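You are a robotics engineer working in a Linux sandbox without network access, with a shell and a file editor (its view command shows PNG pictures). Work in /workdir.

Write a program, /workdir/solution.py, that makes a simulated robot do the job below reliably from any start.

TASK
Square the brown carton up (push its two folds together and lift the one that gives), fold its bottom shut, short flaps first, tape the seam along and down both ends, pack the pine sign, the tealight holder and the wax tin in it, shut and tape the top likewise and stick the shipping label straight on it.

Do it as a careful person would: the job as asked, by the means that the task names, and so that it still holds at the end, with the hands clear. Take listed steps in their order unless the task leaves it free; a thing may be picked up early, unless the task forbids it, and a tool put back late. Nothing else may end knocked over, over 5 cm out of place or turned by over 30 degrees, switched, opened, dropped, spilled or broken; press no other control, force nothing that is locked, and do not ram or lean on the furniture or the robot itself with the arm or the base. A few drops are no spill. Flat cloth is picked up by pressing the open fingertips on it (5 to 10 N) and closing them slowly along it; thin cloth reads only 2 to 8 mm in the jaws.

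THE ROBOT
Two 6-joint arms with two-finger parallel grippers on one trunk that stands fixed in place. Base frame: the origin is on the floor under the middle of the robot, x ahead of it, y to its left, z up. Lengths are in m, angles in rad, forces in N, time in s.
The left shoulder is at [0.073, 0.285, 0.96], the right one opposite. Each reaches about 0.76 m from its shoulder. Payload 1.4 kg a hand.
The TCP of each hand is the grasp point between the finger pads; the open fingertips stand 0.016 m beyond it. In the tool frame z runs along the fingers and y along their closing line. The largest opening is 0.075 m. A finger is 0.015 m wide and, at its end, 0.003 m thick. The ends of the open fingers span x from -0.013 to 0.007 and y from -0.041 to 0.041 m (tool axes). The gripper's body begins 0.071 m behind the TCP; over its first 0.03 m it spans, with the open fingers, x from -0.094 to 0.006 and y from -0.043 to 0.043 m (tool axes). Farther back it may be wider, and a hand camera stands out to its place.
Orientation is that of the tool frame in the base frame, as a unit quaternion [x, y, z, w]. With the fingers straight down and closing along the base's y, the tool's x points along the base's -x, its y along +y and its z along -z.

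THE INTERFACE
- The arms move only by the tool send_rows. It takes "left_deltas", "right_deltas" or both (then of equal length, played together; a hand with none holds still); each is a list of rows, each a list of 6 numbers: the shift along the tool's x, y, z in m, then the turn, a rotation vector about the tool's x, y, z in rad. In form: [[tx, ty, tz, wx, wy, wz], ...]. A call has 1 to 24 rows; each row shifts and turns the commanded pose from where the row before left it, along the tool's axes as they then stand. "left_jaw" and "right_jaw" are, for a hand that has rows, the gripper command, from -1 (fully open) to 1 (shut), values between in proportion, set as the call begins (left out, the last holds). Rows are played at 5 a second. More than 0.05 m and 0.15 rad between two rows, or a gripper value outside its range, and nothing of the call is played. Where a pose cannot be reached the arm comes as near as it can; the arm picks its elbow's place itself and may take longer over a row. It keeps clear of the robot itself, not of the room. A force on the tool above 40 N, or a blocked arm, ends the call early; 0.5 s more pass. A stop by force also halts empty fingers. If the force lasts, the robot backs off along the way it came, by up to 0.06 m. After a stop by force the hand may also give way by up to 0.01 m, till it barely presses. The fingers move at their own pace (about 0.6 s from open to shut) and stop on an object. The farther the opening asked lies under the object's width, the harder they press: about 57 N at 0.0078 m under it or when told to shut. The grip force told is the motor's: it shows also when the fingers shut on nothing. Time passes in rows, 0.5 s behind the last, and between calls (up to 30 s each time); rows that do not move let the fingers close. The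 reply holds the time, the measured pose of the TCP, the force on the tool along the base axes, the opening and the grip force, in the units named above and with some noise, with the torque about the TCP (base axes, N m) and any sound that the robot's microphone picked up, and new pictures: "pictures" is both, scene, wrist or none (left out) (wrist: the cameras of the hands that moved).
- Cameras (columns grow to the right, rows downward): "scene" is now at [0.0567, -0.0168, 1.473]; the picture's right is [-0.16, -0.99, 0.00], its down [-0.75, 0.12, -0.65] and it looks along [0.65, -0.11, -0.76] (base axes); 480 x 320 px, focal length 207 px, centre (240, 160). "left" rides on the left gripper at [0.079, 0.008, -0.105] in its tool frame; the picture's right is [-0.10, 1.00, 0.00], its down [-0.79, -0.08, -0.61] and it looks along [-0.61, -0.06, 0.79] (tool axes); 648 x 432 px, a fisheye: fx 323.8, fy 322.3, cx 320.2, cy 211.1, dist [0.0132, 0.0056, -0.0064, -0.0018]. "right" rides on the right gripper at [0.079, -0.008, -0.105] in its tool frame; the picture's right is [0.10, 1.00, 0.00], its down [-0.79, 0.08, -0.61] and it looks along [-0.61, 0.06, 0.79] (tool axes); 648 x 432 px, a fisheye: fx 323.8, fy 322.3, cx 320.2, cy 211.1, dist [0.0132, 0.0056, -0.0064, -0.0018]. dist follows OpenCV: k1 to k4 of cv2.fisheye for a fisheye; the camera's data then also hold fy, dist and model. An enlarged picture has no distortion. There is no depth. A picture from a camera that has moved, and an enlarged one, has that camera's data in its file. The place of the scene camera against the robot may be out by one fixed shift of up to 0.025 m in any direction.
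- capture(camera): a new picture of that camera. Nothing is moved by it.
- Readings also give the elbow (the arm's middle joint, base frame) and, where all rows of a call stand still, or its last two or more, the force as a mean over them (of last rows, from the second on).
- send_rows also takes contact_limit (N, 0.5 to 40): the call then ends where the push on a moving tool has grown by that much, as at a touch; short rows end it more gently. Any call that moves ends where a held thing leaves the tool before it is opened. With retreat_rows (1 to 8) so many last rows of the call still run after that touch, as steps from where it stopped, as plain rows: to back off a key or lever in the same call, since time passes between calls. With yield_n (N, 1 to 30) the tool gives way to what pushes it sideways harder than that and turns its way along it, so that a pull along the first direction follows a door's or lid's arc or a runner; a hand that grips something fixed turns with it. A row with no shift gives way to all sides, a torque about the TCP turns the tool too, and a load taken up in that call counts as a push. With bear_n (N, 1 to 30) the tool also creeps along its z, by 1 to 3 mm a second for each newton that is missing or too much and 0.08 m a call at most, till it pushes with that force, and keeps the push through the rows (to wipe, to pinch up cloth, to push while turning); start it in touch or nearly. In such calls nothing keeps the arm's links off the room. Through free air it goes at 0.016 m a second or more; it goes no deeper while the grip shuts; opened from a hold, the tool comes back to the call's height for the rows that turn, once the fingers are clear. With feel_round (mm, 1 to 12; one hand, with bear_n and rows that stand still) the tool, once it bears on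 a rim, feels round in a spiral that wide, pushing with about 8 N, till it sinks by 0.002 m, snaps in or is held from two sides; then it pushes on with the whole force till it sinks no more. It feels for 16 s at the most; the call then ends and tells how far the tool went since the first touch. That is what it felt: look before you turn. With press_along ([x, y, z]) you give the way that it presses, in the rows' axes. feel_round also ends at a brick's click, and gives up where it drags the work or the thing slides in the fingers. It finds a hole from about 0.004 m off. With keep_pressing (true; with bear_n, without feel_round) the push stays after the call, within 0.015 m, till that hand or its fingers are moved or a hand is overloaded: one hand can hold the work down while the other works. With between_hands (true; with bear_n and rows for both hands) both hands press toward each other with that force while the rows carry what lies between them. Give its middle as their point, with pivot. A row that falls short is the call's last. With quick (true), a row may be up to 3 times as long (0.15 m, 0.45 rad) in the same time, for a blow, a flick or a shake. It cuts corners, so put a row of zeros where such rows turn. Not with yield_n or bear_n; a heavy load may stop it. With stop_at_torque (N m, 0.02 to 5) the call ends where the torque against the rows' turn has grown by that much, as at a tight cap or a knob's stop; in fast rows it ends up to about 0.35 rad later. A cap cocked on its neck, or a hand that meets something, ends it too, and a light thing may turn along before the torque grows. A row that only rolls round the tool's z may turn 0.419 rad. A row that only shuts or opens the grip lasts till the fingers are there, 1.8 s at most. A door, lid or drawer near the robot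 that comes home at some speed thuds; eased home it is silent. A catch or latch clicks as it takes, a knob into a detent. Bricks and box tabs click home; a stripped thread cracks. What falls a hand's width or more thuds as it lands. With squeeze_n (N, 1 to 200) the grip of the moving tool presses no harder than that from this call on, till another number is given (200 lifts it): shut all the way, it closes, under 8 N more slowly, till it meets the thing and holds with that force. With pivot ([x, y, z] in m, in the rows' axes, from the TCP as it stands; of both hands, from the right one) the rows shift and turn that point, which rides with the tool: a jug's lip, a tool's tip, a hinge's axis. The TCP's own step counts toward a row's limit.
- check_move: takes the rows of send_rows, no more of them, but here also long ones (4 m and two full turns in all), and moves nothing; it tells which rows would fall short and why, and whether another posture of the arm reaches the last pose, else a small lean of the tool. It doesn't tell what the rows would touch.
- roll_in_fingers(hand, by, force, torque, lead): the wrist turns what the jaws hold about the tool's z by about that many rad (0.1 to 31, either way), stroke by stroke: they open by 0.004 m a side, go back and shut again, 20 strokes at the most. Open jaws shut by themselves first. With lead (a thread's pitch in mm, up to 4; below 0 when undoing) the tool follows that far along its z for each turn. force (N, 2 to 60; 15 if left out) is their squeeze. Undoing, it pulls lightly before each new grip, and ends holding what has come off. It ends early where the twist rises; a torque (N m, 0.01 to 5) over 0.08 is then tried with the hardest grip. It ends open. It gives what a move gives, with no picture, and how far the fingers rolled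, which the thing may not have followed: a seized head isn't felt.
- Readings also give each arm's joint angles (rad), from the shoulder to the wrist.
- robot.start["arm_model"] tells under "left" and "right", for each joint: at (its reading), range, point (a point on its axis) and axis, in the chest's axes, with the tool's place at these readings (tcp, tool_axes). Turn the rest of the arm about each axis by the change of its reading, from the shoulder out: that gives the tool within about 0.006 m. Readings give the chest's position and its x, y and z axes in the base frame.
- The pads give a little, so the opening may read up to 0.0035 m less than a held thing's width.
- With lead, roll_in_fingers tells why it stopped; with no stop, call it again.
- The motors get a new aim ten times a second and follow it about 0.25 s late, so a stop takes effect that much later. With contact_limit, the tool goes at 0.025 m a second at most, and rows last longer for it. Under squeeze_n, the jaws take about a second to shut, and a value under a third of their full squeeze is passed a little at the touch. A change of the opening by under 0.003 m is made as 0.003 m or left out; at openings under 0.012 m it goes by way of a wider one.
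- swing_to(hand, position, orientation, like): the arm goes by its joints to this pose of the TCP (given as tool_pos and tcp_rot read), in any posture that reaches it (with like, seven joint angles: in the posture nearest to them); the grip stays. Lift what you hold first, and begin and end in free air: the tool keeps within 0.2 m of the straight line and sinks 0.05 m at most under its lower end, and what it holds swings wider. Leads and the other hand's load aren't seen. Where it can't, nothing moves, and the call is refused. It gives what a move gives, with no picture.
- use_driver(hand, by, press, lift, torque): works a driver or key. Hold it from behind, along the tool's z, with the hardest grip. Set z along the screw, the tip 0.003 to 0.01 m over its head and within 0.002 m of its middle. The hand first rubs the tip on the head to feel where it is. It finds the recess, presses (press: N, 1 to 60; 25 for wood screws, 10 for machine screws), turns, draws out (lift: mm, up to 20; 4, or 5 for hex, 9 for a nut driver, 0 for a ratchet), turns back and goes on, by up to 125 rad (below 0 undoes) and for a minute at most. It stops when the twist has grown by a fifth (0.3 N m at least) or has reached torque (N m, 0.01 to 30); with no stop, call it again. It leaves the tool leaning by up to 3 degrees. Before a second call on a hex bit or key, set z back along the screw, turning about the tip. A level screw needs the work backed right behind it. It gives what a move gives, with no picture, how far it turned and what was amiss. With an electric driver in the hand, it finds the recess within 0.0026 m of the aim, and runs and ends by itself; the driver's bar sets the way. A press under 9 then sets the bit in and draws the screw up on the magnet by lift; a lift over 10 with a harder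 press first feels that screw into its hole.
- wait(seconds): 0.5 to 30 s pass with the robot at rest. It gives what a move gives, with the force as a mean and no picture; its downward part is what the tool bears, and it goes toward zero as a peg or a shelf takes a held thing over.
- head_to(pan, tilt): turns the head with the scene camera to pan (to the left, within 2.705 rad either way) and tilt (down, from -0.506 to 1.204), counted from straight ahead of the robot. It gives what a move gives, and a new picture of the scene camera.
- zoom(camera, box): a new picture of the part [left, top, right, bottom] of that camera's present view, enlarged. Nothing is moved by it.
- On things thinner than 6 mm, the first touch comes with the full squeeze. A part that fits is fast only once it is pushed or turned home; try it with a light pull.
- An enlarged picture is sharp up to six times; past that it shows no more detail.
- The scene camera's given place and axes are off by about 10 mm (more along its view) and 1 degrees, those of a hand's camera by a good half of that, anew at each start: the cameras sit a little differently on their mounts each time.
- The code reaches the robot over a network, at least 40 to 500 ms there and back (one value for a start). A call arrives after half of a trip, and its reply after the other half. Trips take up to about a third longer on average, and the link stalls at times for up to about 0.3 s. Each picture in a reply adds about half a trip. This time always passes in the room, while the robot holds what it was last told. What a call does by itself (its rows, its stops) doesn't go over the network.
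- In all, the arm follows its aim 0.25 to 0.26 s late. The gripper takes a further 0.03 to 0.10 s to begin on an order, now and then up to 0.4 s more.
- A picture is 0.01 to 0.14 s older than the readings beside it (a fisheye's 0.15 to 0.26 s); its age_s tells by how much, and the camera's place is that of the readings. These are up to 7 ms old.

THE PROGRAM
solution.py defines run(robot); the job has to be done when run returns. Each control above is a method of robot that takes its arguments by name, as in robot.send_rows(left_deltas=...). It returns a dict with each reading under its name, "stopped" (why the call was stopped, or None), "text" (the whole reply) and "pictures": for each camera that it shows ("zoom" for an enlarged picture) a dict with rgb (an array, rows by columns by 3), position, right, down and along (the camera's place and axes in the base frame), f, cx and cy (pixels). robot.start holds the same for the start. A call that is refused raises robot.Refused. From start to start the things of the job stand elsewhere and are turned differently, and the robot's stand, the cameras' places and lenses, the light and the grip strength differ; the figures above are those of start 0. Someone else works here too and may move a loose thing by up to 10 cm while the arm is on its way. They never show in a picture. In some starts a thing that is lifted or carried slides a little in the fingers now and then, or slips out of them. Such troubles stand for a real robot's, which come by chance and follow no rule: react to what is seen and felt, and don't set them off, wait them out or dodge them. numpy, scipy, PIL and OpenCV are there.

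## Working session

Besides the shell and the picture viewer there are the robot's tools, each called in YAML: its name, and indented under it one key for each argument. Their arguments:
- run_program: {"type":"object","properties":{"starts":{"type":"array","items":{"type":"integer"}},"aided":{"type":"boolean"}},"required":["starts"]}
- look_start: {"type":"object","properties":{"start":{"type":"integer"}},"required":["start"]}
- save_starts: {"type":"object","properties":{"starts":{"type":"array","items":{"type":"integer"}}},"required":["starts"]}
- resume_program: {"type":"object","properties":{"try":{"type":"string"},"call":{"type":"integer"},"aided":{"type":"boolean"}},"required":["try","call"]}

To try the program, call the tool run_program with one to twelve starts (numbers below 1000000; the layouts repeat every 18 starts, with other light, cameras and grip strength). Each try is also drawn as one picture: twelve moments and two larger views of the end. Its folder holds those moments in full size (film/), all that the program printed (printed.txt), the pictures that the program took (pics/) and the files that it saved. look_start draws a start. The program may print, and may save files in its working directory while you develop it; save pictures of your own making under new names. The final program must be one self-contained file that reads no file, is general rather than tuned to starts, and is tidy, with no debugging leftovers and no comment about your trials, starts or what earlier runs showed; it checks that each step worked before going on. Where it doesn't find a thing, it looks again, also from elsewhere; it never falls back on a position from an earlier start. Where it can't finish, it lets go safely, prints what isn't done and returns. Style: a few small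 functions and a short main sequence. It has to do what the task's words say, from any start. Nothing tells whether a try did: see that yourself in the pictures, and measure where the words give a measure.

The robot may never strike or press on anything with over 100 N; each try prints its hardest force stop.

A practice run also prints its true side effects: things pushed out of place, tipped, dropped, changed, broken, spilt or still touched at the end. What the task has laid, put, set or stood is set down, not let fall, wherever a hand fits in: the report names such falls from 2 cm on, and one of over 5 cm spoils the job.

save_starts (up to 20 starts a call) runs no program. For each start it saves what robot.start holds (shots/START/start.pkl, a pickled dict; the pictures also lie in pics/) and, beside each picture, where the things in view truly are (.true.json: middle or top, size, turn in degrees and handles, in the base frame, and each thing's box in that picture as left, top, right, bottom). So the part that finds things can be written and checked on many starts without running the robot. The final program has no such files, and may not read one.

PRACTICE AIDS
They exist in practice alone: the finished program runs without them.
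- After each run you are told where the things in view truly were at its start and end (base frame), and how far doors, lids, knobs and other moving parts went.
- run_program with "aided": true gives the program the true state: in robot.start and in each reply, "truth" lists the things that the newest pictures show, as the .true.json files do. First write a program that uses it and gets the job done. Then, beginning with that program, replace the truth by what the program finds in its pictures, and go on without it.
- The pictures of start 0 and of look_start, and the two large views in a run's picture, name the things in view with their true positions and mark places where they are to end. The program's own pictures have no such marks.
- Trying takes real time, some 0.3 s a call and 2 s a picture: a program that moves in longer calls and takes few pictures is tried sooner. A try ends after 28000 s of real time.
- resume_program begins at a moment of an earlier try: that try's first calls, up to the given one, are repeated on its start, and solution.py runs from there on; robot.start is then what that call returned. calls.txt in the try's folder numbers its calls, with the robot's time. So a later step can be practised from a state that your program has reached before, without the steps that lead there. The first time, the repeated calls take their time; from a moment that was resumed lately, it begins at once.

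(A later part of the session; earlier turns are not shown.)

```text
truly, at the start (base frame, m): pine sign middle [0.493, -0.445, 0.764], turned -91.0 degrees; brown carton inside top [0.297, 0.006, 0.818], turned -79.0 degrees; tealight holder middle [0.371, -0.49, 0.775], turned -97.0 degrees; wax tin middle [0.376, -0.392, 0.769], turned -93.0 degrees; shipping label middle [0.464, 0.365, 0.83], turned -91.0 degrees; brown carton left bottom flap middle [0.252, 0.028, 0.748], turned to 0.0 degrees (shut 90.0, open 0.0); brown carton front bottom flap middle [0.254, -0.002, 0.742], turned to 0.0 degrees (shut 90.0, open 0.0); brown carton left wall middle [0.335, 0.045, 0.748], turned to 2.0 degrees (shut 90.0, open 0.0); brown carton back bottom flap middle [0.283, -0.149, 0.751], turned to 0.0 degrees (shut 90.0, open 0.0); brown carton back wall middle [0.37, -0.132, 0.751], turned to 178.0 degrees (shut 90.0, open 0.0); brown carton left top flap middle [0.418, 0.061, 0.748], turned to 0.0 degrees (shut 90.0, open 0.0); brown carton back top flap middle [0.457, -0.115, 0.751], turned to 0.0 degrees (shut 90.0, open 0.0); brown carton front top flap middle [0.428, 0.032, 0.742], turned to 0.0 degrees (shut 90.0, open 0.0); red tape gun middle [0.39, 0.226, 0.784], turned -1.0 degrees; red work board middle [0.424, -0.442, 0.747], turned -93.0 degrees; carton leaflet middle [0.636, -0.088, 0.873], turned -88.0 degrees
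truly, at the end (base frame, m): brown carton middle [0.324, 0.026, 0.866], turned -124.0 degrees; pine sign middle [0.493, -0.445, 0.764], turned -91.0 degrees; brown carton inside top [0.388, -0.017, 0.911], turned -124.0 degrees; tealight holder middle [0.371, -0.49, 0.775], turned -97.0 degrees; wax tin middle [0.376, -0.392, 0.769], turned -93.0 degrees; shipping label middle [0.464, 0.365, 0.83], turned -91.0 degrees; red work board middle [0.424, -0.442, 0.747], turned -93.0 degrees; black work board middle [0.398, 0.294, 0.747], turned -91.0 degrees; label feeder middle [0.49, 0.364, 0.792], turned -91.0 degrees; brown carton right wall middle [0.326, -0.108, 0.866], turned to 87.4 degrees (shut 90.0, open 0.0)
truly, parts that move: brown carton left bottom flap turns from 90 (shut) to 0 (open) degrees: 0 at the start, -44.3 to 172 on the way, 93.2 at the end; brown carton front bottom flap turns from 90 (shut) to 0 (open) degrees: 0 at the start, 0 to 90.5 on the way, 53.4 at the end; brown carton left wall turns from 90 (shut) to 0 (open) degrees: 2 at the start, 2 to 135 on the way, 87.4 at the end; brown carton back bottom flap turns from 90 (shut) to 0 (open) degrees: 0 at the start, -6.6 to 90.6 on the way, 56 at the end; brown carton back wall turns from 90 (shut) to 0 (open) degrees: 178 at the start, 45 to 178 on the way, 92.6 at the end; brown carton left top flap turns from 90 (shut) to 0 (open) degrees: 0 at the start, 0 to 0.2 on the way, 0.1 at the end; brown carton back top flap turns from 90 (shut) to 0 (open) degrees: 0 at the start, -1.3 to 1.8 on the way, 1.1 at the end; brown carton front top flap turns from 90 (shut) to 0 (open) degrees: 0 at the start, -0.4 to 6 on the way, 0.3 at the end
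DONE to step 5 #214
seal: D10 #277 (-67 65 37) y-91.0 t0 ok D9 #332 (-22 91 37) y-115.0 t0 ok D19 #385 unseen [the tape gun is not found] #397 unseen [the tape gun is not found] #409 unseen [the tape gun is not found] FAILED

start 433: the program ran to its end; ended at 657 s after 399 calls; force stops 0; side effects: none; picture: runs/252_start433/film.png
truly, at the start (base frame, m): pine sign middle [0.591, -0.479, 0.764], turned -143.0 degrees; brown carton inside top [0.385, 0.045, 0.818], turned -90.0 degrees; tealight holder middle [0.482, -0.409, 0.775], turned -149.0 degrees; wax tin middle [0.562, -0.353, 0.769], turned -145.0 degrees; shipping label middle [0.505, 0.407, 0.83], turned -90.0 degrees; brown carton left bottom flap middle [0.345, 0.075, 0.748], turned to 0.0 degrees (shut 90.0, open 0.0); brown carton front bottom flap middle [0.341, 0.045, 0.742], turned to 0.0 degrees (shut 90.0, open 0.0); brown carton left wall middle [0.43, 0.075, 0.748], turned to 2.0 degrees (shut 90.0, open 0.0); red tape gun middle [0.433, 0.267, 0.784], turned 0.0 degrees; brown carton left top flap middle [0.515, 0.075, 0.748], turned to 0.0 degrees (shut 90.0, open 0.0); brown carton back bottom flap middle [0.341, -0.105, 0.751], turned to 0.0 degrees (shut 90.0, open 0.0); brown carton front top flap middle [0.519, 0.045, 0.742], turned to 0.0 degrees (shut 90.0, open 0.0); brown carton back wall middle [0.43, -0.105, 0.751], turned to 178.0 degrees (shut 90.0, open 0.0); black work board middle [0.44, 0.335, 0.747], turned -90.0 degrees; brown carton right bottom flap middle [0.345, -0.135, 0.744], turned to -0.0 degrees (shut 90.0, open 0.0); brown carton right wall middle [0.43, -0.135, 0.744], turned to 2.0 degrees (shut 90.0, open 0.0)
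truly, at the end (base frame, m): brown carton middle [0.329, 0.071, 0.866], turned -118.0 degrees; pine sign middle [0.591, -0.479, 0.764], turned -143.0 degrees; tealight holder middle [0.482, -0.409, 0.775], turned -149.0 degrees; wax tin middle [0.562, -0.353, 0.769], turned -145.0 degrees; shipping label middle [0.505, 0.407, 0.83], turned -90.0 degrees; black work board middle [0.44, 0.335, 0.747], turned -90.0 degrees; label feeder middle [0.531, 0.407, 0.792], turned -90.0 degrees; red work board middle [0.551, -0.422, 0.747], turned -145.0 degrees
truly, parts that move: brown carton left bottom flap turns from 90 (shut) to 0 (open) degrees: 0 at the start, -43.4 to 172 on the way, 93.2 at the end; brown carton front bottom flap turns from 90 (shut) to 0 (open) degrees: 0 at the start, -0.6 to 90.5 on the way, 53.3 at the end; brown carton left wall turns from 90 (shut) to 0 (open) degrees: 2 at the start, 2 to 135 on the way, 87.4 at the end; brown carton left top flap turns from 90 (shut) to 0 (open) degrees: 0 at the start, 0 to 0 on the way, -0 at the end; brown carton back bottom flap turns from 90 (shut) to 0 (open) degrees: 0 at the start, -10.5 to 90.6 on the way, 55.5 at the end; brown carton front top flap turns from 90 (shut) to 0 (open) degrees: 0 at the start, -0.9 to 4.6 on the way, -0.2 at the end; brown carton back wall turns from 90 (shut) to 0 (open) degrees: 178 at the start, 45 to 178 on the way, 92.6 at the end; brown carton right bottom flap turns from 90 (shut) to 0 (open) degrees: -0 at the start, -44.3 to 172 on the way, 95.1 at the end
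DONE to step 5 #209
seal: D7 #274 (-116 119 37) y-62.0 t0 ok D12 #309 (-90 118 37) y-110.0 t0 ok D18 #360 unseen [the tape gun is not found] #375 unseen [the tape gun is not found] #387 unseen [the tape gun is not found] FAILED

start 434: the program ran to its end; ended at 596 s after 308 calls; force stops 0; side effects: none; picture: runs/252_start434/film.png
truly, at the start (base frame, m): pine sign middle [0.388, -0.5, 0.764], turned 94.0 degrees; brown carton inside top [0.382, -0.127, 0.818], turned -82.0 degrees; tealight holder middle [0.507, -0.446, 0.775], turned 88.0 degrees; wax tin middle [0.509, -0.544, 0.769], turned 92.0 degrees; shipping label middle [0.559, 0.344, 0.83], turned -91.0 degrees; brown carton left bottom flap middle [0.338, -0.103, 0.748], turned to 0.0 degrees (shut 90.0, open 0.0); brown carton front bottom flap middle [0.338, -0.133, 0.742], turned to 0.0 degrees (shut 90.0, open 0.0); brown carton left wall middle [0.422, -0.091, 0.748], turned to 2.0 degrees (shut 90.0, open 0.0); brown carton left top flap middle [0.506, -0.079, 0.748], turned to 0.0 degrees (shut 90.0, open 0.0); red work board middle [0.458, -0.498, 0.747], turned 92.0 degrees; brown carton back bottom flap middle [0.359, -0.282, 0.751], turned to 0.0 degrees (shut 90.0, open 0.0); brown carton right bottom flap middle [0.367, -0.311, 0.744], turned to -0.0 degrees (shut 90.0, open 0.0); red tape gun middle [0.485, 0.205, 0.784], turned -1.0 degrees; brown carton back wall middle [0.447, -0.269, 0.751], turned to 178.0 degrees (shut 90.0, open 0.0); brown carton back top flap middle [0.535, -0.257, 0.751], turned to 0.0 degrees (shut 90.0, open 0.0); black work board middle [0.493, 0.273, 0.747], turned -91.0 degrees
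truly, at the end (base frame, m): pine sign middle [0.388, -0.5, 0.764], turned 94.0 degrees; tealight holder middle [0.507, -0.446, 0.775], turned 88.0 degrees; wax tin middle [0.509, -0.544, 0.769], turned 92.0 degrees; shipping label middle [0.559, 0.344, 0.83], turned -91.0 degrees; red tape gun middle [0.388, 0.509, 0.775], turned -44.0 degrees; red work board middle [0.458, -0.498, 0.747], turned 92.0 degrees; brown carton right wall middle [0.307, -0.118, 0.866], turned to 90.7 degrees (shut 90.0, open 0.0); black work board middle [0.493, 0.273, 0.747], turned -91.0 degrees; brown carton right top flap middle [0.306, -0.118, 0.782], turned to 0.1 degrees (shut 90.0, open 0.0); label feeder middle [0.585, 0.344, 0.792], turned -91.0 degrees
truly, parts that move: brown carton left bottom flap turns from 90 (shut) to 0 (open) degrees: 0 at the start, -44.3 to 172 on the way, 93 at the end; brown carton front bottom flap turns from 90 (shut) to 0 (open) degrees: 0 at the start, -1.5 to 90.5 on the way, 53.9 at the end; brown carton left wall turns from 90 (shut) to 0 (open) degrees: 2 at the start, 2 to 135 on the way, 91 at the end; brown carton left top flap turns from 90 (shut) to 0 (open) degrees: 0 at the start, -0.3 to 0 on the way, -0.3 at the end; brown carton back bottom flap turns from 90 (shut) to 0 (open) degrees: 0 at the start, -8.2 to 90.4 on the way, 55.7 at the end; brown carton right bottom flap turns from 90 (shut) to 0 (open) degrees: -0 at the start, -43.4 to 172 on the way, 97.5 at the end; brown carton back wall turns from 90 (shut) to 0 (open) degrees: 178 at the start, 45 to 178 on the way, 89 at the end; brown carton back top flap turns from 90 (shut) to 0 (open) degrees: 0 at the start, -0.9 to 2.6 on the way, 1.3 at the end
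DONE to step 5 #214
seal: D10 #275 (-103 232 28) y-44.0 t13 [the tape gun is not found] #287 (-103 232 28) y-44.0 t13 [the tape gun is not found] #299 (-103 232 28) y-44.0 t13 [the tape gun is not found] FAILED

start 435: the program ran to its end; ended at 932 s after 511 calls; force stops 0; side effects: none; picture: runs/252_start435/film.png
truly, at the start (base frame, m): pine sign middle [0.528, -0.335, 0.764], turned -68.0 degrees; brown carton inside top [0.348, 0.069, 0.818], turned -96.0 degrees; tealight holder middle [0.433, -0.423, 0.775], turned -74.0 degrees; wax tin middle [0.399, -0.331, 0.769], turned -70.0 degrees; shipping label middle [0.569, 0.494, 0.83], turned -93.0 degrees; brown carton left bottom flap middle [0.311, 0.103, 0.748], turned to 0.0 degrees (shut 90.0, open 0.0); brown carton front bottom flap middle [0.304, 0.073, 0.742], turned to 0.0 degrees (shut 90.0, open 0.0); brown carton left wall middle [0.396, 0.095, 0.748], turned to 2.0 degrees (shut 90.0, open 0.0); brown carton back bottom flap middle [0.289, -0.076, 0.751], turned to 0.0 degrees (shut 90.0, open 0.0); brown carton left top flap middle [0.48, 0.086, 0.748], turned to 0.0 degrees (shut 90.0, open 0.0); brown carton front top flap middle [0.481, 0.056, 0.742], turned to 0.0 degrees (shut 90.0, open 0.0); brown carton back wall middle [0.378, -0.085, 0.751], turned to 178.0 degrees (shut 90.0, open 0.0); brown carton right bottom flap middle [0.29, -0.106, 0.744], turned to -0.0 degrees (shut 90.0, open 0.0); brown carton right wall middle [0.375, -0.115, 0.744], turned to 2.0 degrees (shut 90.0, open 0.0); red work board middle [0.463, -0.359, 0.747], turned -70.0 degrees; brown carton back top flap middle [0.466, -0.093, 0.751], turned to 0.0 degrees (shut 90.0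, open 0.0)
truly, at the end (base frame, m): brown carton middle [0.337, 0.073, 0.866], turned -121.0 degrees; pine sign middle [0.528, -0.335, 0.764], turned -68.0 degrees; tealight holder middle [0.433, -0.423, 0.775], turned -74.0 degrees; wax tin middle [0.399, -0.331, 0.769], turned -70.0 degrees; shipping label middle [0.569, 0.494, 0.83], turned -92.0 degrees; red tape gun middle [0.413, 0.479, 0.784], turned -39.0 degrees; red work board middle [0.463, -0.359, 0.747], turned -70.0 degrees; black work board middle [0.501, 0.425, 0.747], turned -93.0 degrees; label feeder middle [0.595, 0.493, 0.792], turned -92.0 degrees
truly, parts that move: brown carton left bottom flap turns from 90 (shut) to 0 (open) degrees: 0 at the start, -43.7 to 172 on the way, 93.2 at the end; brown carton front bottom flap turns from 90 (shut) to 0 (open) degrees: 0 at the start, 0 to 90.4 on the way, 90.3 at the end; brown carton left wall turns from 90 (shut) to 0 (open) degrees: 2 at the start, 2 to 135 on the way, 87.4 at the end; brown carton back bottom flap turns from 90 (shut) to 0 (open) degrees: 0 at the start, -11.2 to 90.4 on the way, 90.3 at the end; brown carton left top flap turns from 90 (shut) to 0 (open) degrees: 0 at the start, 0 to 0 on the way, -0 at the end; brown carton front top flap turns from 90 (shut) to 0 (open) degrees: 0 at the start, -0.2 to 6.2 on the way, 0.5 at the end; brown carton back wall turns from 90 (shut) to 0 (open) degrees: 178 at the start, 45 to 178 on the way, 92.6 at the end; brown carton right bottom flap turns from 90 (shut) to 0 (open) degrees: -0 at the start, -43 to 172 on the way, 94.7 at the end
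DONE to step 5 #214
seal: D5 #275 (-123 102 37) y-58.0 t0 ok D6 #327 (-108 116 37) y-54.0 t0 ok D10 #362 (-51 82 37) y-84.0 t0 done
home: D8 #478 (-90 58 37) y-39.0 t0 [the tape gun is not found] #490 (-89 58 37) y-39.0 t0 [the tape gun is not found] #502 (-89 58 37) y-39.0 t0 [the tape gun is not found] FAILED

start 437: the program ran to its end; ended at 716 s after 437 calls; force stops 1, the hardest at 40 N; side effects: none; picture: runs/252_start437/film.png
truly, at the start (base frame, m): pine sign middle [0.377, -0.387, 0.764], turned 84.0 degrees; brown carton inside top [0.402, 0.066, 0.818], turned -104.0 degrees; tealight holder middle [0.502, -0.354, 0.775], turned 78.0 degrees; wax tin middle [0.489, -0.451, 0.769], turned 82.0 degrees; shipping label middle [0.571, 0.445, 0.83], turned -85.0 degrees; brown carton left bottom flap middle [0.369, 0.105, 0.748], turned to 0.0 degrees (shut 90.0, open 0.0); brown carton front bottom flap middle [0.359, 0.077, 0.742], turned to 0.0 degrees (shut 90.0, open 0.0); brown carton right bottom flap middle [0.32, -0.099, 0.744], turned to -0.0 degrees (shut 90.0, open 0.0); brown carton back bottom flap middle [0.323, -0.069, 0.751], turned to 0.0 degrees (shut 90.0, open 0.0); brown carton back wall middle [0.41, -0.09, 0.751], turned to 178.0 degrees (shut 90.0, open 0.0); brown carton left wall middle [0.452, 0.085, 0.748], turned to 2.0 degrees (shut 90.0, open 0.0); brown carton back top flap middle [0.496, -0.111, 0.751], turned to 0.0 degrees (shut 90.0, open 0.0); red work board middle [0.446, -0.396, 0.747], turned 82.0 degrees; brown carton left top flap middle [0.535, 0.065, 0.748], turned to 0.0 degrees (shut 90.0, open 0.0); brown carton front top flap middle [0.531, 0.035, 0.742], turned to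 0.0 degrees (shut 90.0, open 0.0); red tape gun middle [0.511, 0.3, 0.784], turned 5.0 degrees
truly, at the end (base frame, m): brown carton middle [0.332, 0.068, 0.866], turned -121.0 degrees; pine sign middle [0.376, -0.389, 0.764], turned 85.0 degrees; tealight holder middle [0.502, -0.355, 0.775], turned 79.0 degrees; wax tin middle [0.489, -0.452, 0.769], turned 83.0 degrees; shipping label middle [0.57, 0.446, 0.83], turned -86.0 degrees; red work board middle [0.446, -0.398, 0.747], turned 83.0 degrees; black work board middle [0.51, 0.369, 0.747], turned -86.0 degrees; label feeder middle [0.596, 0.448, 0.792], turned -86.0 degrees
truly, parts that move: brown carton left bottom flap turns from 90 (shut) to 0 (open) degrees: 0 at the start, -44.4 to 172 on the way, 93.5 at the end; brown carton front bottom flap turns from 90 (shut) to 0 (open) degrees: 0 at the start, 0 to 90.6 on the way, 55 at the end; brown carton right bottom flap turns from 90 (shut) to 0 (open) degrees: -0 at the start, -44.5 to 172 on the way, 95.8 at the end; brown carton back bottom flap turns from 90 (shut) to 0 (open) degrees: 0 at the start, -9 to 90.7 on the way, 54.9 at the end; brown carton back wall turns from 90 (shut) to 0 (open) degrees: 178 at the start, 45 to 178 on the way, 92.6 at the end; brown carton left wall turns from 90 (shut) to 0 (open) degrees: 2 at the start, 2 to 135 on the way, 87.4 at the end; brown carton back top flap turns from 90 (shut) to 0 (open) degrees: 0 at the start, -4 to 1.8 on the way, 1.3 at the end; brown carton left top flap turns from 90 (shut) to 0 (open) degrees: 0 at the start, 0 to 0.1 on the way, 0 at the end
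#157 T square_up>push_folds>push>play>play>play: the arm was stopped: stopped in row 3 (right hand): the force on the tool passed its limit at 40 N (the readin
DONE to step 5 #252
seal: D15 #318 (-42 77 37) y-115.0 t0 ok D5 #369 (-109 93 37) y-76.0 t0 ok D20 #404 unseen [the tape gun is not found] #416 unseen [the tape gun is not found] #428 unseen [the tape gun is not found] FAILED

start 439: the program ran to its end; ended at 726 s after 435 calls; force stops 0; side effects: none; picture: runs/252_start439/film.png
truly, at the start (base frame, m): brown carton middle [0.454, -0.022, 0.742], turned -86.0 degrees; pine sign middle [0.495, -0.566, 0.764], turned 175.0 degrees; brown carton inside top [0.409, -0.025, 0.818], turned -86.0 degrees; tealight holder middle [0.461, -0.44, 0.775], turned 169.0 degrees; wax tin middle [0.558, -0.453, 0.769], turned 173.0 degrees; shipping label middle [0.563, 0.333, 0.83], turned -93.0 degrees; black work board middle [0.494, 0.264, 0.747], turned -93.0 degrees; red tape gun middle [0.484, 0.197, 0.784], turned -3.0 degrees; label feeder middle [0.589, 0.331, 0.792], turned -93.0 degrees; red work board middle [0.504, -0.496, 0.747], turned 173.0 degrees; brown carton right bottom flap middle [0.381, -0.207, 0.744], turned to -0.0 degrees (shut 90.0, open 0.0); brown carton back bottom flap middle [0.375, -0.177, 0.751], turned to 0.0 degrees (shut 90.0, open 0.0)
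truly, at the end (base frame, m): brown carton middle [0.339, 0.014, 0.866], turned -122.0 degrees; pine sign middle [0.495, -0.566, 0.764], turned 175.0 degrees; brown carton inside top [0.404, -0.027, 0.911], turned -122.0 degrees; tealight holder middle [0.461, -0.44, 0.775], turned 169.0 degrees; wax tin middle [0.558, -0.453, 0.769], turned 173.0 degrees; shipping label middle [0.563, 0.333, 0.83], turned -93.0 degrees; red work board middle [0.504, -0.496, 0.747], turned 173.0 degrees; brown carton right wall middle [0.345, -0.12, 0.866], turned to 87.4 degrees (shut 90.0, open 0.0); black work board middle [0.494, 0.264, 0.747], turned -93.0 degrees; brown carton right bottom flap middle [0.366, -0.089, 0.91], turned to 94.2 degrees (shut 90.0, open 0.0); brown carton right top flap middle [0.344, -0.12, 0.782], turned to 0.0 degrees (shut 90.0, open 0.0)
truly, parts that move: brown carton right bottom flap turns from 90 (shut) to 0 (open) degrees: -0 at the start, -43.7 to 172 on the way, 94.2 at the end; brown carton back bottom flap turns from 90 (shut) to 0 (open) degrees: 0 at the start, -13.5 to 90.4 on the way, 58 at the end; brown carton left wall turns from 90 (shut) to 0 (open) degrees: 2 at the start, 2 to 135 on the way, 87.4 at the end; brown carton left top flap turns from 90 (shut) to 0 (open) degrees: 0 at the start, 0 to 0 on the way, 0 at the end; brown carton left bottom flap turns from 90 (shut) to 0 (open) degrees: 0 at the start, -43.7 to 172 on the way, 93.2 at the end; brown carton front top flap turns from 90 (shut) to 0 (open) degrees: 0 at the start, -0.6 to 4 on the way, -0.3 at the end; brown carton front bottom flap turns from 90 (shut) to 0 (open) degrees: 0 at the start, 0 to 90.4 on the way, 53.3 at the end; brown carton back wall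 turns from 90 (shut) to 0 (open) degrees: 178 at the start, 45 to 178 on the way, 92.6 at the end
#284 T square_up: the carton is not square
DONE to step 5 #338
seal: D19 #402 unseen [the tape gun is not found] #414 unseen [the tape gun is not found] #426 unseen [the tape gun is not found] FAILED

start 440: the program ran to its end; ended at 586 s after 352 calls; force stops 0; side effects: none; picture: runs/252_start440/film.png
truly, at the start (base frame, m): pine sign middle [0.448, -0.312, 0.764], turned 33.0 degrees; brown carton inside top [0.312, 0.089, 0.818], turned -88.0 degrees; tealight holder middle [0.552, -0.39, 0.775], turned 27.0 degrees; wax tin middle [0.467, -0.44, 0.769], turned 31.0 degrees; shipping label middle [0.481, 0.473, 0.83], turned -90.0 degrees; brown carton left wall middle [0.356, 0.121, 0.748], turned to 2.0 degrees (shut 90.0, open 0.0); brown carton left bottom flap middle [0.271, 0.118, 0.748], turned to 0.0 degrees (shut 90.0, open 0.0); brown carton front bottom flap middle [0.268, 0.088, 0.742], turned to 0.0 degrees (shut 90.0, open 0.0); brown carton left top flap middle [0.441, 0.124, 0.748], turned to 0.0 degrees (shut 90.0, open 0.0); brown carton front top flap middle [0.446, 0.094, 0.742], turned to 0.0 degrees (shut 90.0, open 0.0); brown carton back wall middle [0.363, -0.059, 0.751], turned to 178.0 degrees (shut 90.0, open 0.0); brown carton back bottom flap middle [0.274, -0.062, 0.751], turned to 0.0 degrees (shut 90.0, open 0.0); brown carton right wall middle [0.364, -0.089, 0.744], turned to 2.0 degrees (shut 90.0, open 0.0); brown carton back top flap middle [0.451, -0.055, 0.751], turned to 0.0 degrees (shut 90.0, open 0.0); brown carton right bottom flap middle [0.279, -0.092, 0.744], turned to -0.0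 degrees (shut 90.0, open 0.0); brown carton right top flap middle [0.449, -0.086, 0.744], turned to -0.0 degrees (shut 90.0, open 0.0)
truly, at the end (base frame, m): brown carton middle [0.326, 0.057, 0.866], turned -121.0 degrees; pine sign middle [0.448, -0.314, 0.764], turned 32.0 degrees; brown carton inside top [0.391, 0.018, 0.911], turned -121.0 degrees; tealight holder middle [0.552, -0.392, 0.775], turned 26.0 degrees; wax tin middle [0.467, -0.441, 0.769], turned 30.0 degrees; shipping label middle [0.492, 0.473, 0.825], turned -90.0 degrees; black work board middle [0.415, 0.402, 0.747], turned -90.0 degrees; label feeder middle [0.507, 0.473, 0.792], turned -90.0 degrees; red tape gun middle [0.497, 0.352, 0.819], turned -89.0 degrees; red work board middle [0.484, -0.374, 0.747], turned 30.0 degrees
truly, parts that move: brown carton left wall turns from 90 (shut) to 0 (open) degrees: 2 at the start, 2 to 135 on the way, 90.2 at the end; brown carton left bottom flap turns from 90 (shut) to 0 (open) degrees: 0 at the start, -44.7 to 168.4 on the way, 90.4 at the end; brown carton front bottom flap turns from 90 (shut) to 0 (open) degrees: 0 at the start, -1.2 to 90.7 on the way, 53.5 at the end; brown carton left top flap turns from 90 (shut) to 0 (open) degrees: 0 at the start, 0 to 0.1 on the way, 0.1 at the end; brown carton front top flap turns from 90 (shut) to 0 (open) degrees: 0 at the start, -0.7 to 7 on the way, -0.1 at the end; brown carton back wall turns from 90 (shut) to 0 (open) degrees: 178 at the start, 45 to 178 on the way, 89.8 at the end; brown carton back bottom flap turns from 90 (shut) to 0 (open) degrees: 0 at the start, -6.6 to 90.6 on the way, 53.8 at the end; brown carton right wall turns from 90 (shut) to 0 (open) degrees: 2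 at the start, 2 to 135 on the way, 90.2 at the end
DONE to step 5 #205
seal: D9 #266 (-63 44 37) y-95.0 t0 ok D14 #319 (83 -57 72) y-89.0 t153 [the tape gun is not found] #331 (83 -57 72) y-89.0 t153 [the tape gun is not found] #343 (83 -57 72) y-89.0 t153 [the tape gun is not found] FAILED

start 441: the program ran to its end; ended at 620 s after 317 calls; force stops 0; side effects: none; picture: runs/252_start441/film.png
truly, at the start (base frame, m): pine sign middle [0.41, -0.355, 0.764], turned 16.0 degrees; brown carton inside top [0.332, -0.01, 0.818], turned -88.0 degrees; tealight holder middle [0.489, -0.459, 0.775], turned 10.0 degrees; wax tin middle [0.394, -0.484, 0.769], turned 14.0 degrees; shipping label middle [0.566, 0.392, 0.83], turned -89.0 degrees; brown carton left bottom flap middle [0.29, 0.019, 0.748], turned to 0.0 degrees (shut 90.0, open 0.0); brown carton front bottom flap middle [0.288, -0.012, 0.742], turned to 0.0 degrees (shut 90.0, open 0.0); brown carton left wall middle [0.375, 0.022, 0.748], turned to 2.0 degrees (shut 90.0, open 0.0); brown carton left top flap middle [0.46, 0.024, 0.748], turned to 0.0 degrees (shut 90.0, open 0.0); brown carton front top flap middle [0.465, -0.006, 0.742], turned to 0.0 degrees (shut 90.0, open 0.0); brown carton back bottom flap middle [0.293, -0.161, 0.751], turned to 0.0 degrees (shut 90.0, open 0.0); brown carton back wall middle [0.381, -0.158, 0.751], turned to 178.0 degrees (shut 90.0, open 0.0); brown carton right bottom flap middle [0.297, -0.191, 0.744], turned to -0.0 degrees (shut 90.0, open 0.0); brown carton right wall middle [0.382, -0.189, 0.744], turned to 2.0 degrees (shut 90.0, open 0.0); red tape gun middle [0.496, 0.252, 0.784], turned 1.0 degrees; red work board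 middle [0.428, -0.423, 0.747], turned 14.0 degrees
truly, at the end (base frame, m): brown carton middle [0.312, 0.064, 0.866], turned -119.0 degrees; pine sign middle [0.41, -0.355, 0.764], turned 16.0 degrees; tealight holder middle [0.489, -0.459, 0.775], turned 10.0 degrees; wax tin middle [0.394, -0.484, 0.769], turned 14.0 degrees; shipping label middle [0.566, 0.392, 0.83], turned -89.0 degrees; red tape gun middle [0.277, 0.392, 0.768], turned -76.0 degrees; red work board middle [0.428, -0.423, 0.747], turned 14.0 degrees; black work board middle [0.502, 0.319, 0.747], turned -89.0 degrees; label feeder middle [0.592, 0.393, 0.792], turned -89.0 degrees; brown carton left wall middle [0.429, 0.118, 0.866], turned to 88.0 degrees (shut 90.0, open 0.0)
truly, parts that move: brown carton left bottom flap turns from 90 (shut) to 0 (open) degrees: 0 at the start, -43.9 to 171.4 on the way, 92.5 at the end; brown carton front bottom flap turns from 90 (shut) to 0 (open) degrees: 0 at the start, -1 to 90.4 on the way, 53.3 at the end; brown carton left wall turns from 90 (shut) to 0 (open) degrees: 2 at the start, 2 to 135 on the way, 88 at the end; brown carton left top flap turns from 90 (shut) to 0 (open) degrees: 0 at the start, -0.1 to 0 on the way, -0.1 at the end; brown carton front top flap turns from 90 (shut) to 0 (open) degrees: 0 at the start, -0.6 to 4 on the way, 0.4 at the end; brown carton back bottom flap turns from 90 (shut) to 0 (open) degrees: 0 at the start, -8.7 to 90.3 on the way, 53.2 at the end; brown carton back wall turns from 90 (shut) to 0 (open) degrees: 178 at the start, 45 to 178 on the way, 92 at the end; brown carton right bottom flap turns from 90 (shut) to 0 (open) degrees: -0 at the start, -43.3 to 150.3 on the way, 88.6 at the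 end
DONE to step 5 #214
seal: D13 #284 (-221 68 21) y-76.0 t173 [the tape gun is not found] #296 (-219 68 21) y-76.0 t173 [the tape gun is not found] #308 (-219 68 21) y-76.0 t173 [the tape gun is not found] FAILED

start 442: the program ran to its end; ended at 559 s after 305 calls; force stops 0; side effects: none; picture: runs/252_start442/film.png
truly, at the start (base frame, m): pine sign middle [0.325, -0.37, 0.764], turned 123.0 degrees; brown carton inside top [0.357, 0.189, 0.818], turned -96.0 degrees; tealight holder middle [0.402, -0.265, 0.775], turned 117.0 degrees; wax tin middle [0.452, -0.349, 0.769], turned 121.0 degrees; shipping label middle [0.493, 0.548, 0.83], turned -93.0 degrees; brown carton left bottom flap middle [0.32, 0.223, 0.748], turned to 0.0 degrees (shut 90.0, open 0.0); brown carton front bottom flap middle [0.313, 0.194, 0.742], turned to 0.0 degrees (shut 90.0, open 0.0); brown carton left wall middle [0.405, 0.214, 0.748], turned to 2.0 degrees (shut 90.0, open 0.0); brown carton back bottom flap middle [0.297, 0.044, 0.751], turned to 0.0 degrees (shut 90.0, open 0.0); brown carton left top flap middle [0.489, 0.205, 0.748], turned to 0.0 degrees (shut 90.0, open 0.0); brown carton front top flap middle [0.49, 0.175, 0.742], turned to 0.0 degrees (shut 90.0, open 0.0); brown carton back wall middle [0.386, 0.035, 0.751], turned to 178.0 degrees (shut 90.0, open 0.0); red tape gun middle [0.415, 0.412, 0.784], turned -3.0 degrees; brown carton back top flap middle [0.474, 0.026, 0.751], turned to 0.0 degrees (shut 90.0, open 0.0); carton leaflet middle [0.643, 0.097, 0.873], turned -90.0 degrees; black work board middle [0.425, 0.479, 0.747], turned -93.0 degrees
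truly, at the end (base frame, m): brown carton middle [0.307, 0.062, 0.866], turned -120.0 degrees; pine sign middle [0.325, -0.37, 0.764], turned 123.0 degrees; brown carton inside top [0.373, 0.023, 0.911], turned -120.0 degrees; tealight holder middle [0.402, -0.265, 0.775], turned 117.0 degrees; wax tin middle [0.452, -0.349, 0.769], turned 121.0 degrees; shipping label middle [0.493, 0.548, 0.83], turned -93.0 degrees; black work board middle [0.425, 0.48, 0.747], turned -93.0 degrees; red work board middle [0.385, -0.334, 0.747], turned 121.0 degrees; label feeder middle [0.519, 0.547, 0.792], turned -93.0 degrees
truly, parts that move: brown carton left bottom flap turns from 90 (shut) to 0 (open) degrees: 0 at the start, -44.1 to 172 on the way, 93.2 at the end; brown carton front bottom flap turns from 90 (shut) to 0 (open) degrees: 0 at the start, -1.5 to 90.5 on the way, 55.3 at the end; brown carton left wall turns from 90 (shut) to 0 (open) degrees: 2 at the start, 2 to 135 on the way, 88.5 at the end; brown carton back bottom flap turns from 90 (shut) to 0 (open) degrees: 0 at the start, -6.2 to 90.4 on the way, 54.2 at the end; brown carton left top flap turns from 90 (shut) to 0 (open) degrees: 0 at the start, 0 to 1 on the way, 1 at the end; brown carton front top flap turns from 90 (shut) to 0 (open) degrees: 0 at the start, -0.7 to 4.8 on the way, 1 at the end; brown carton back wall turns from 90 (shut) to 0 (open) degrees: 178 at the start, 45 to 178 on the way, 91.3 at the end; brown carton back top flap turns from 90 (shut) to 0 (open) degrees: 0 at the start, -0.3 to 0.9 on the way, 0.9 at the end
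DONE to step 5 #208
seal: D17 #272 unseen [the tape gun is not found] #284 unseen [the tape gun is not found] #296 unseen [the tape gun is not found] FAILED
```

```bash
cd /workdir; for s in 434 435 428 429 431 433 437 439 442 426 440 441; do ls runs/252_start$s/o_* | tail -1; done > /tmp/l; python3 - <<'E'
import cv2,numpy as np,glob
fs=open('/tmp/l').read().split(); ims=[]
for f in fs:
    d=f.rsplit('/',1)[0]
    sc=sorted(glob.glob(d+'/pics/*_scene.png'))[-2]
    a=cv2.resize(cv2.imread(f),(360,240)); b=cv2.resize(cv2.imread(sc)[60:300,0:360],(360,240)); cv2.putText(b,d[-3:],(4,14),0,0.5,(0,255,255),1)
    ims.append(np.hstack([b,a]))
cv2.imwrite('pics/a.png',np.vstack([np.hstack(ims[i:i+2]) for i in range(0,12,2)]))
E
```

```text
(no output)
```

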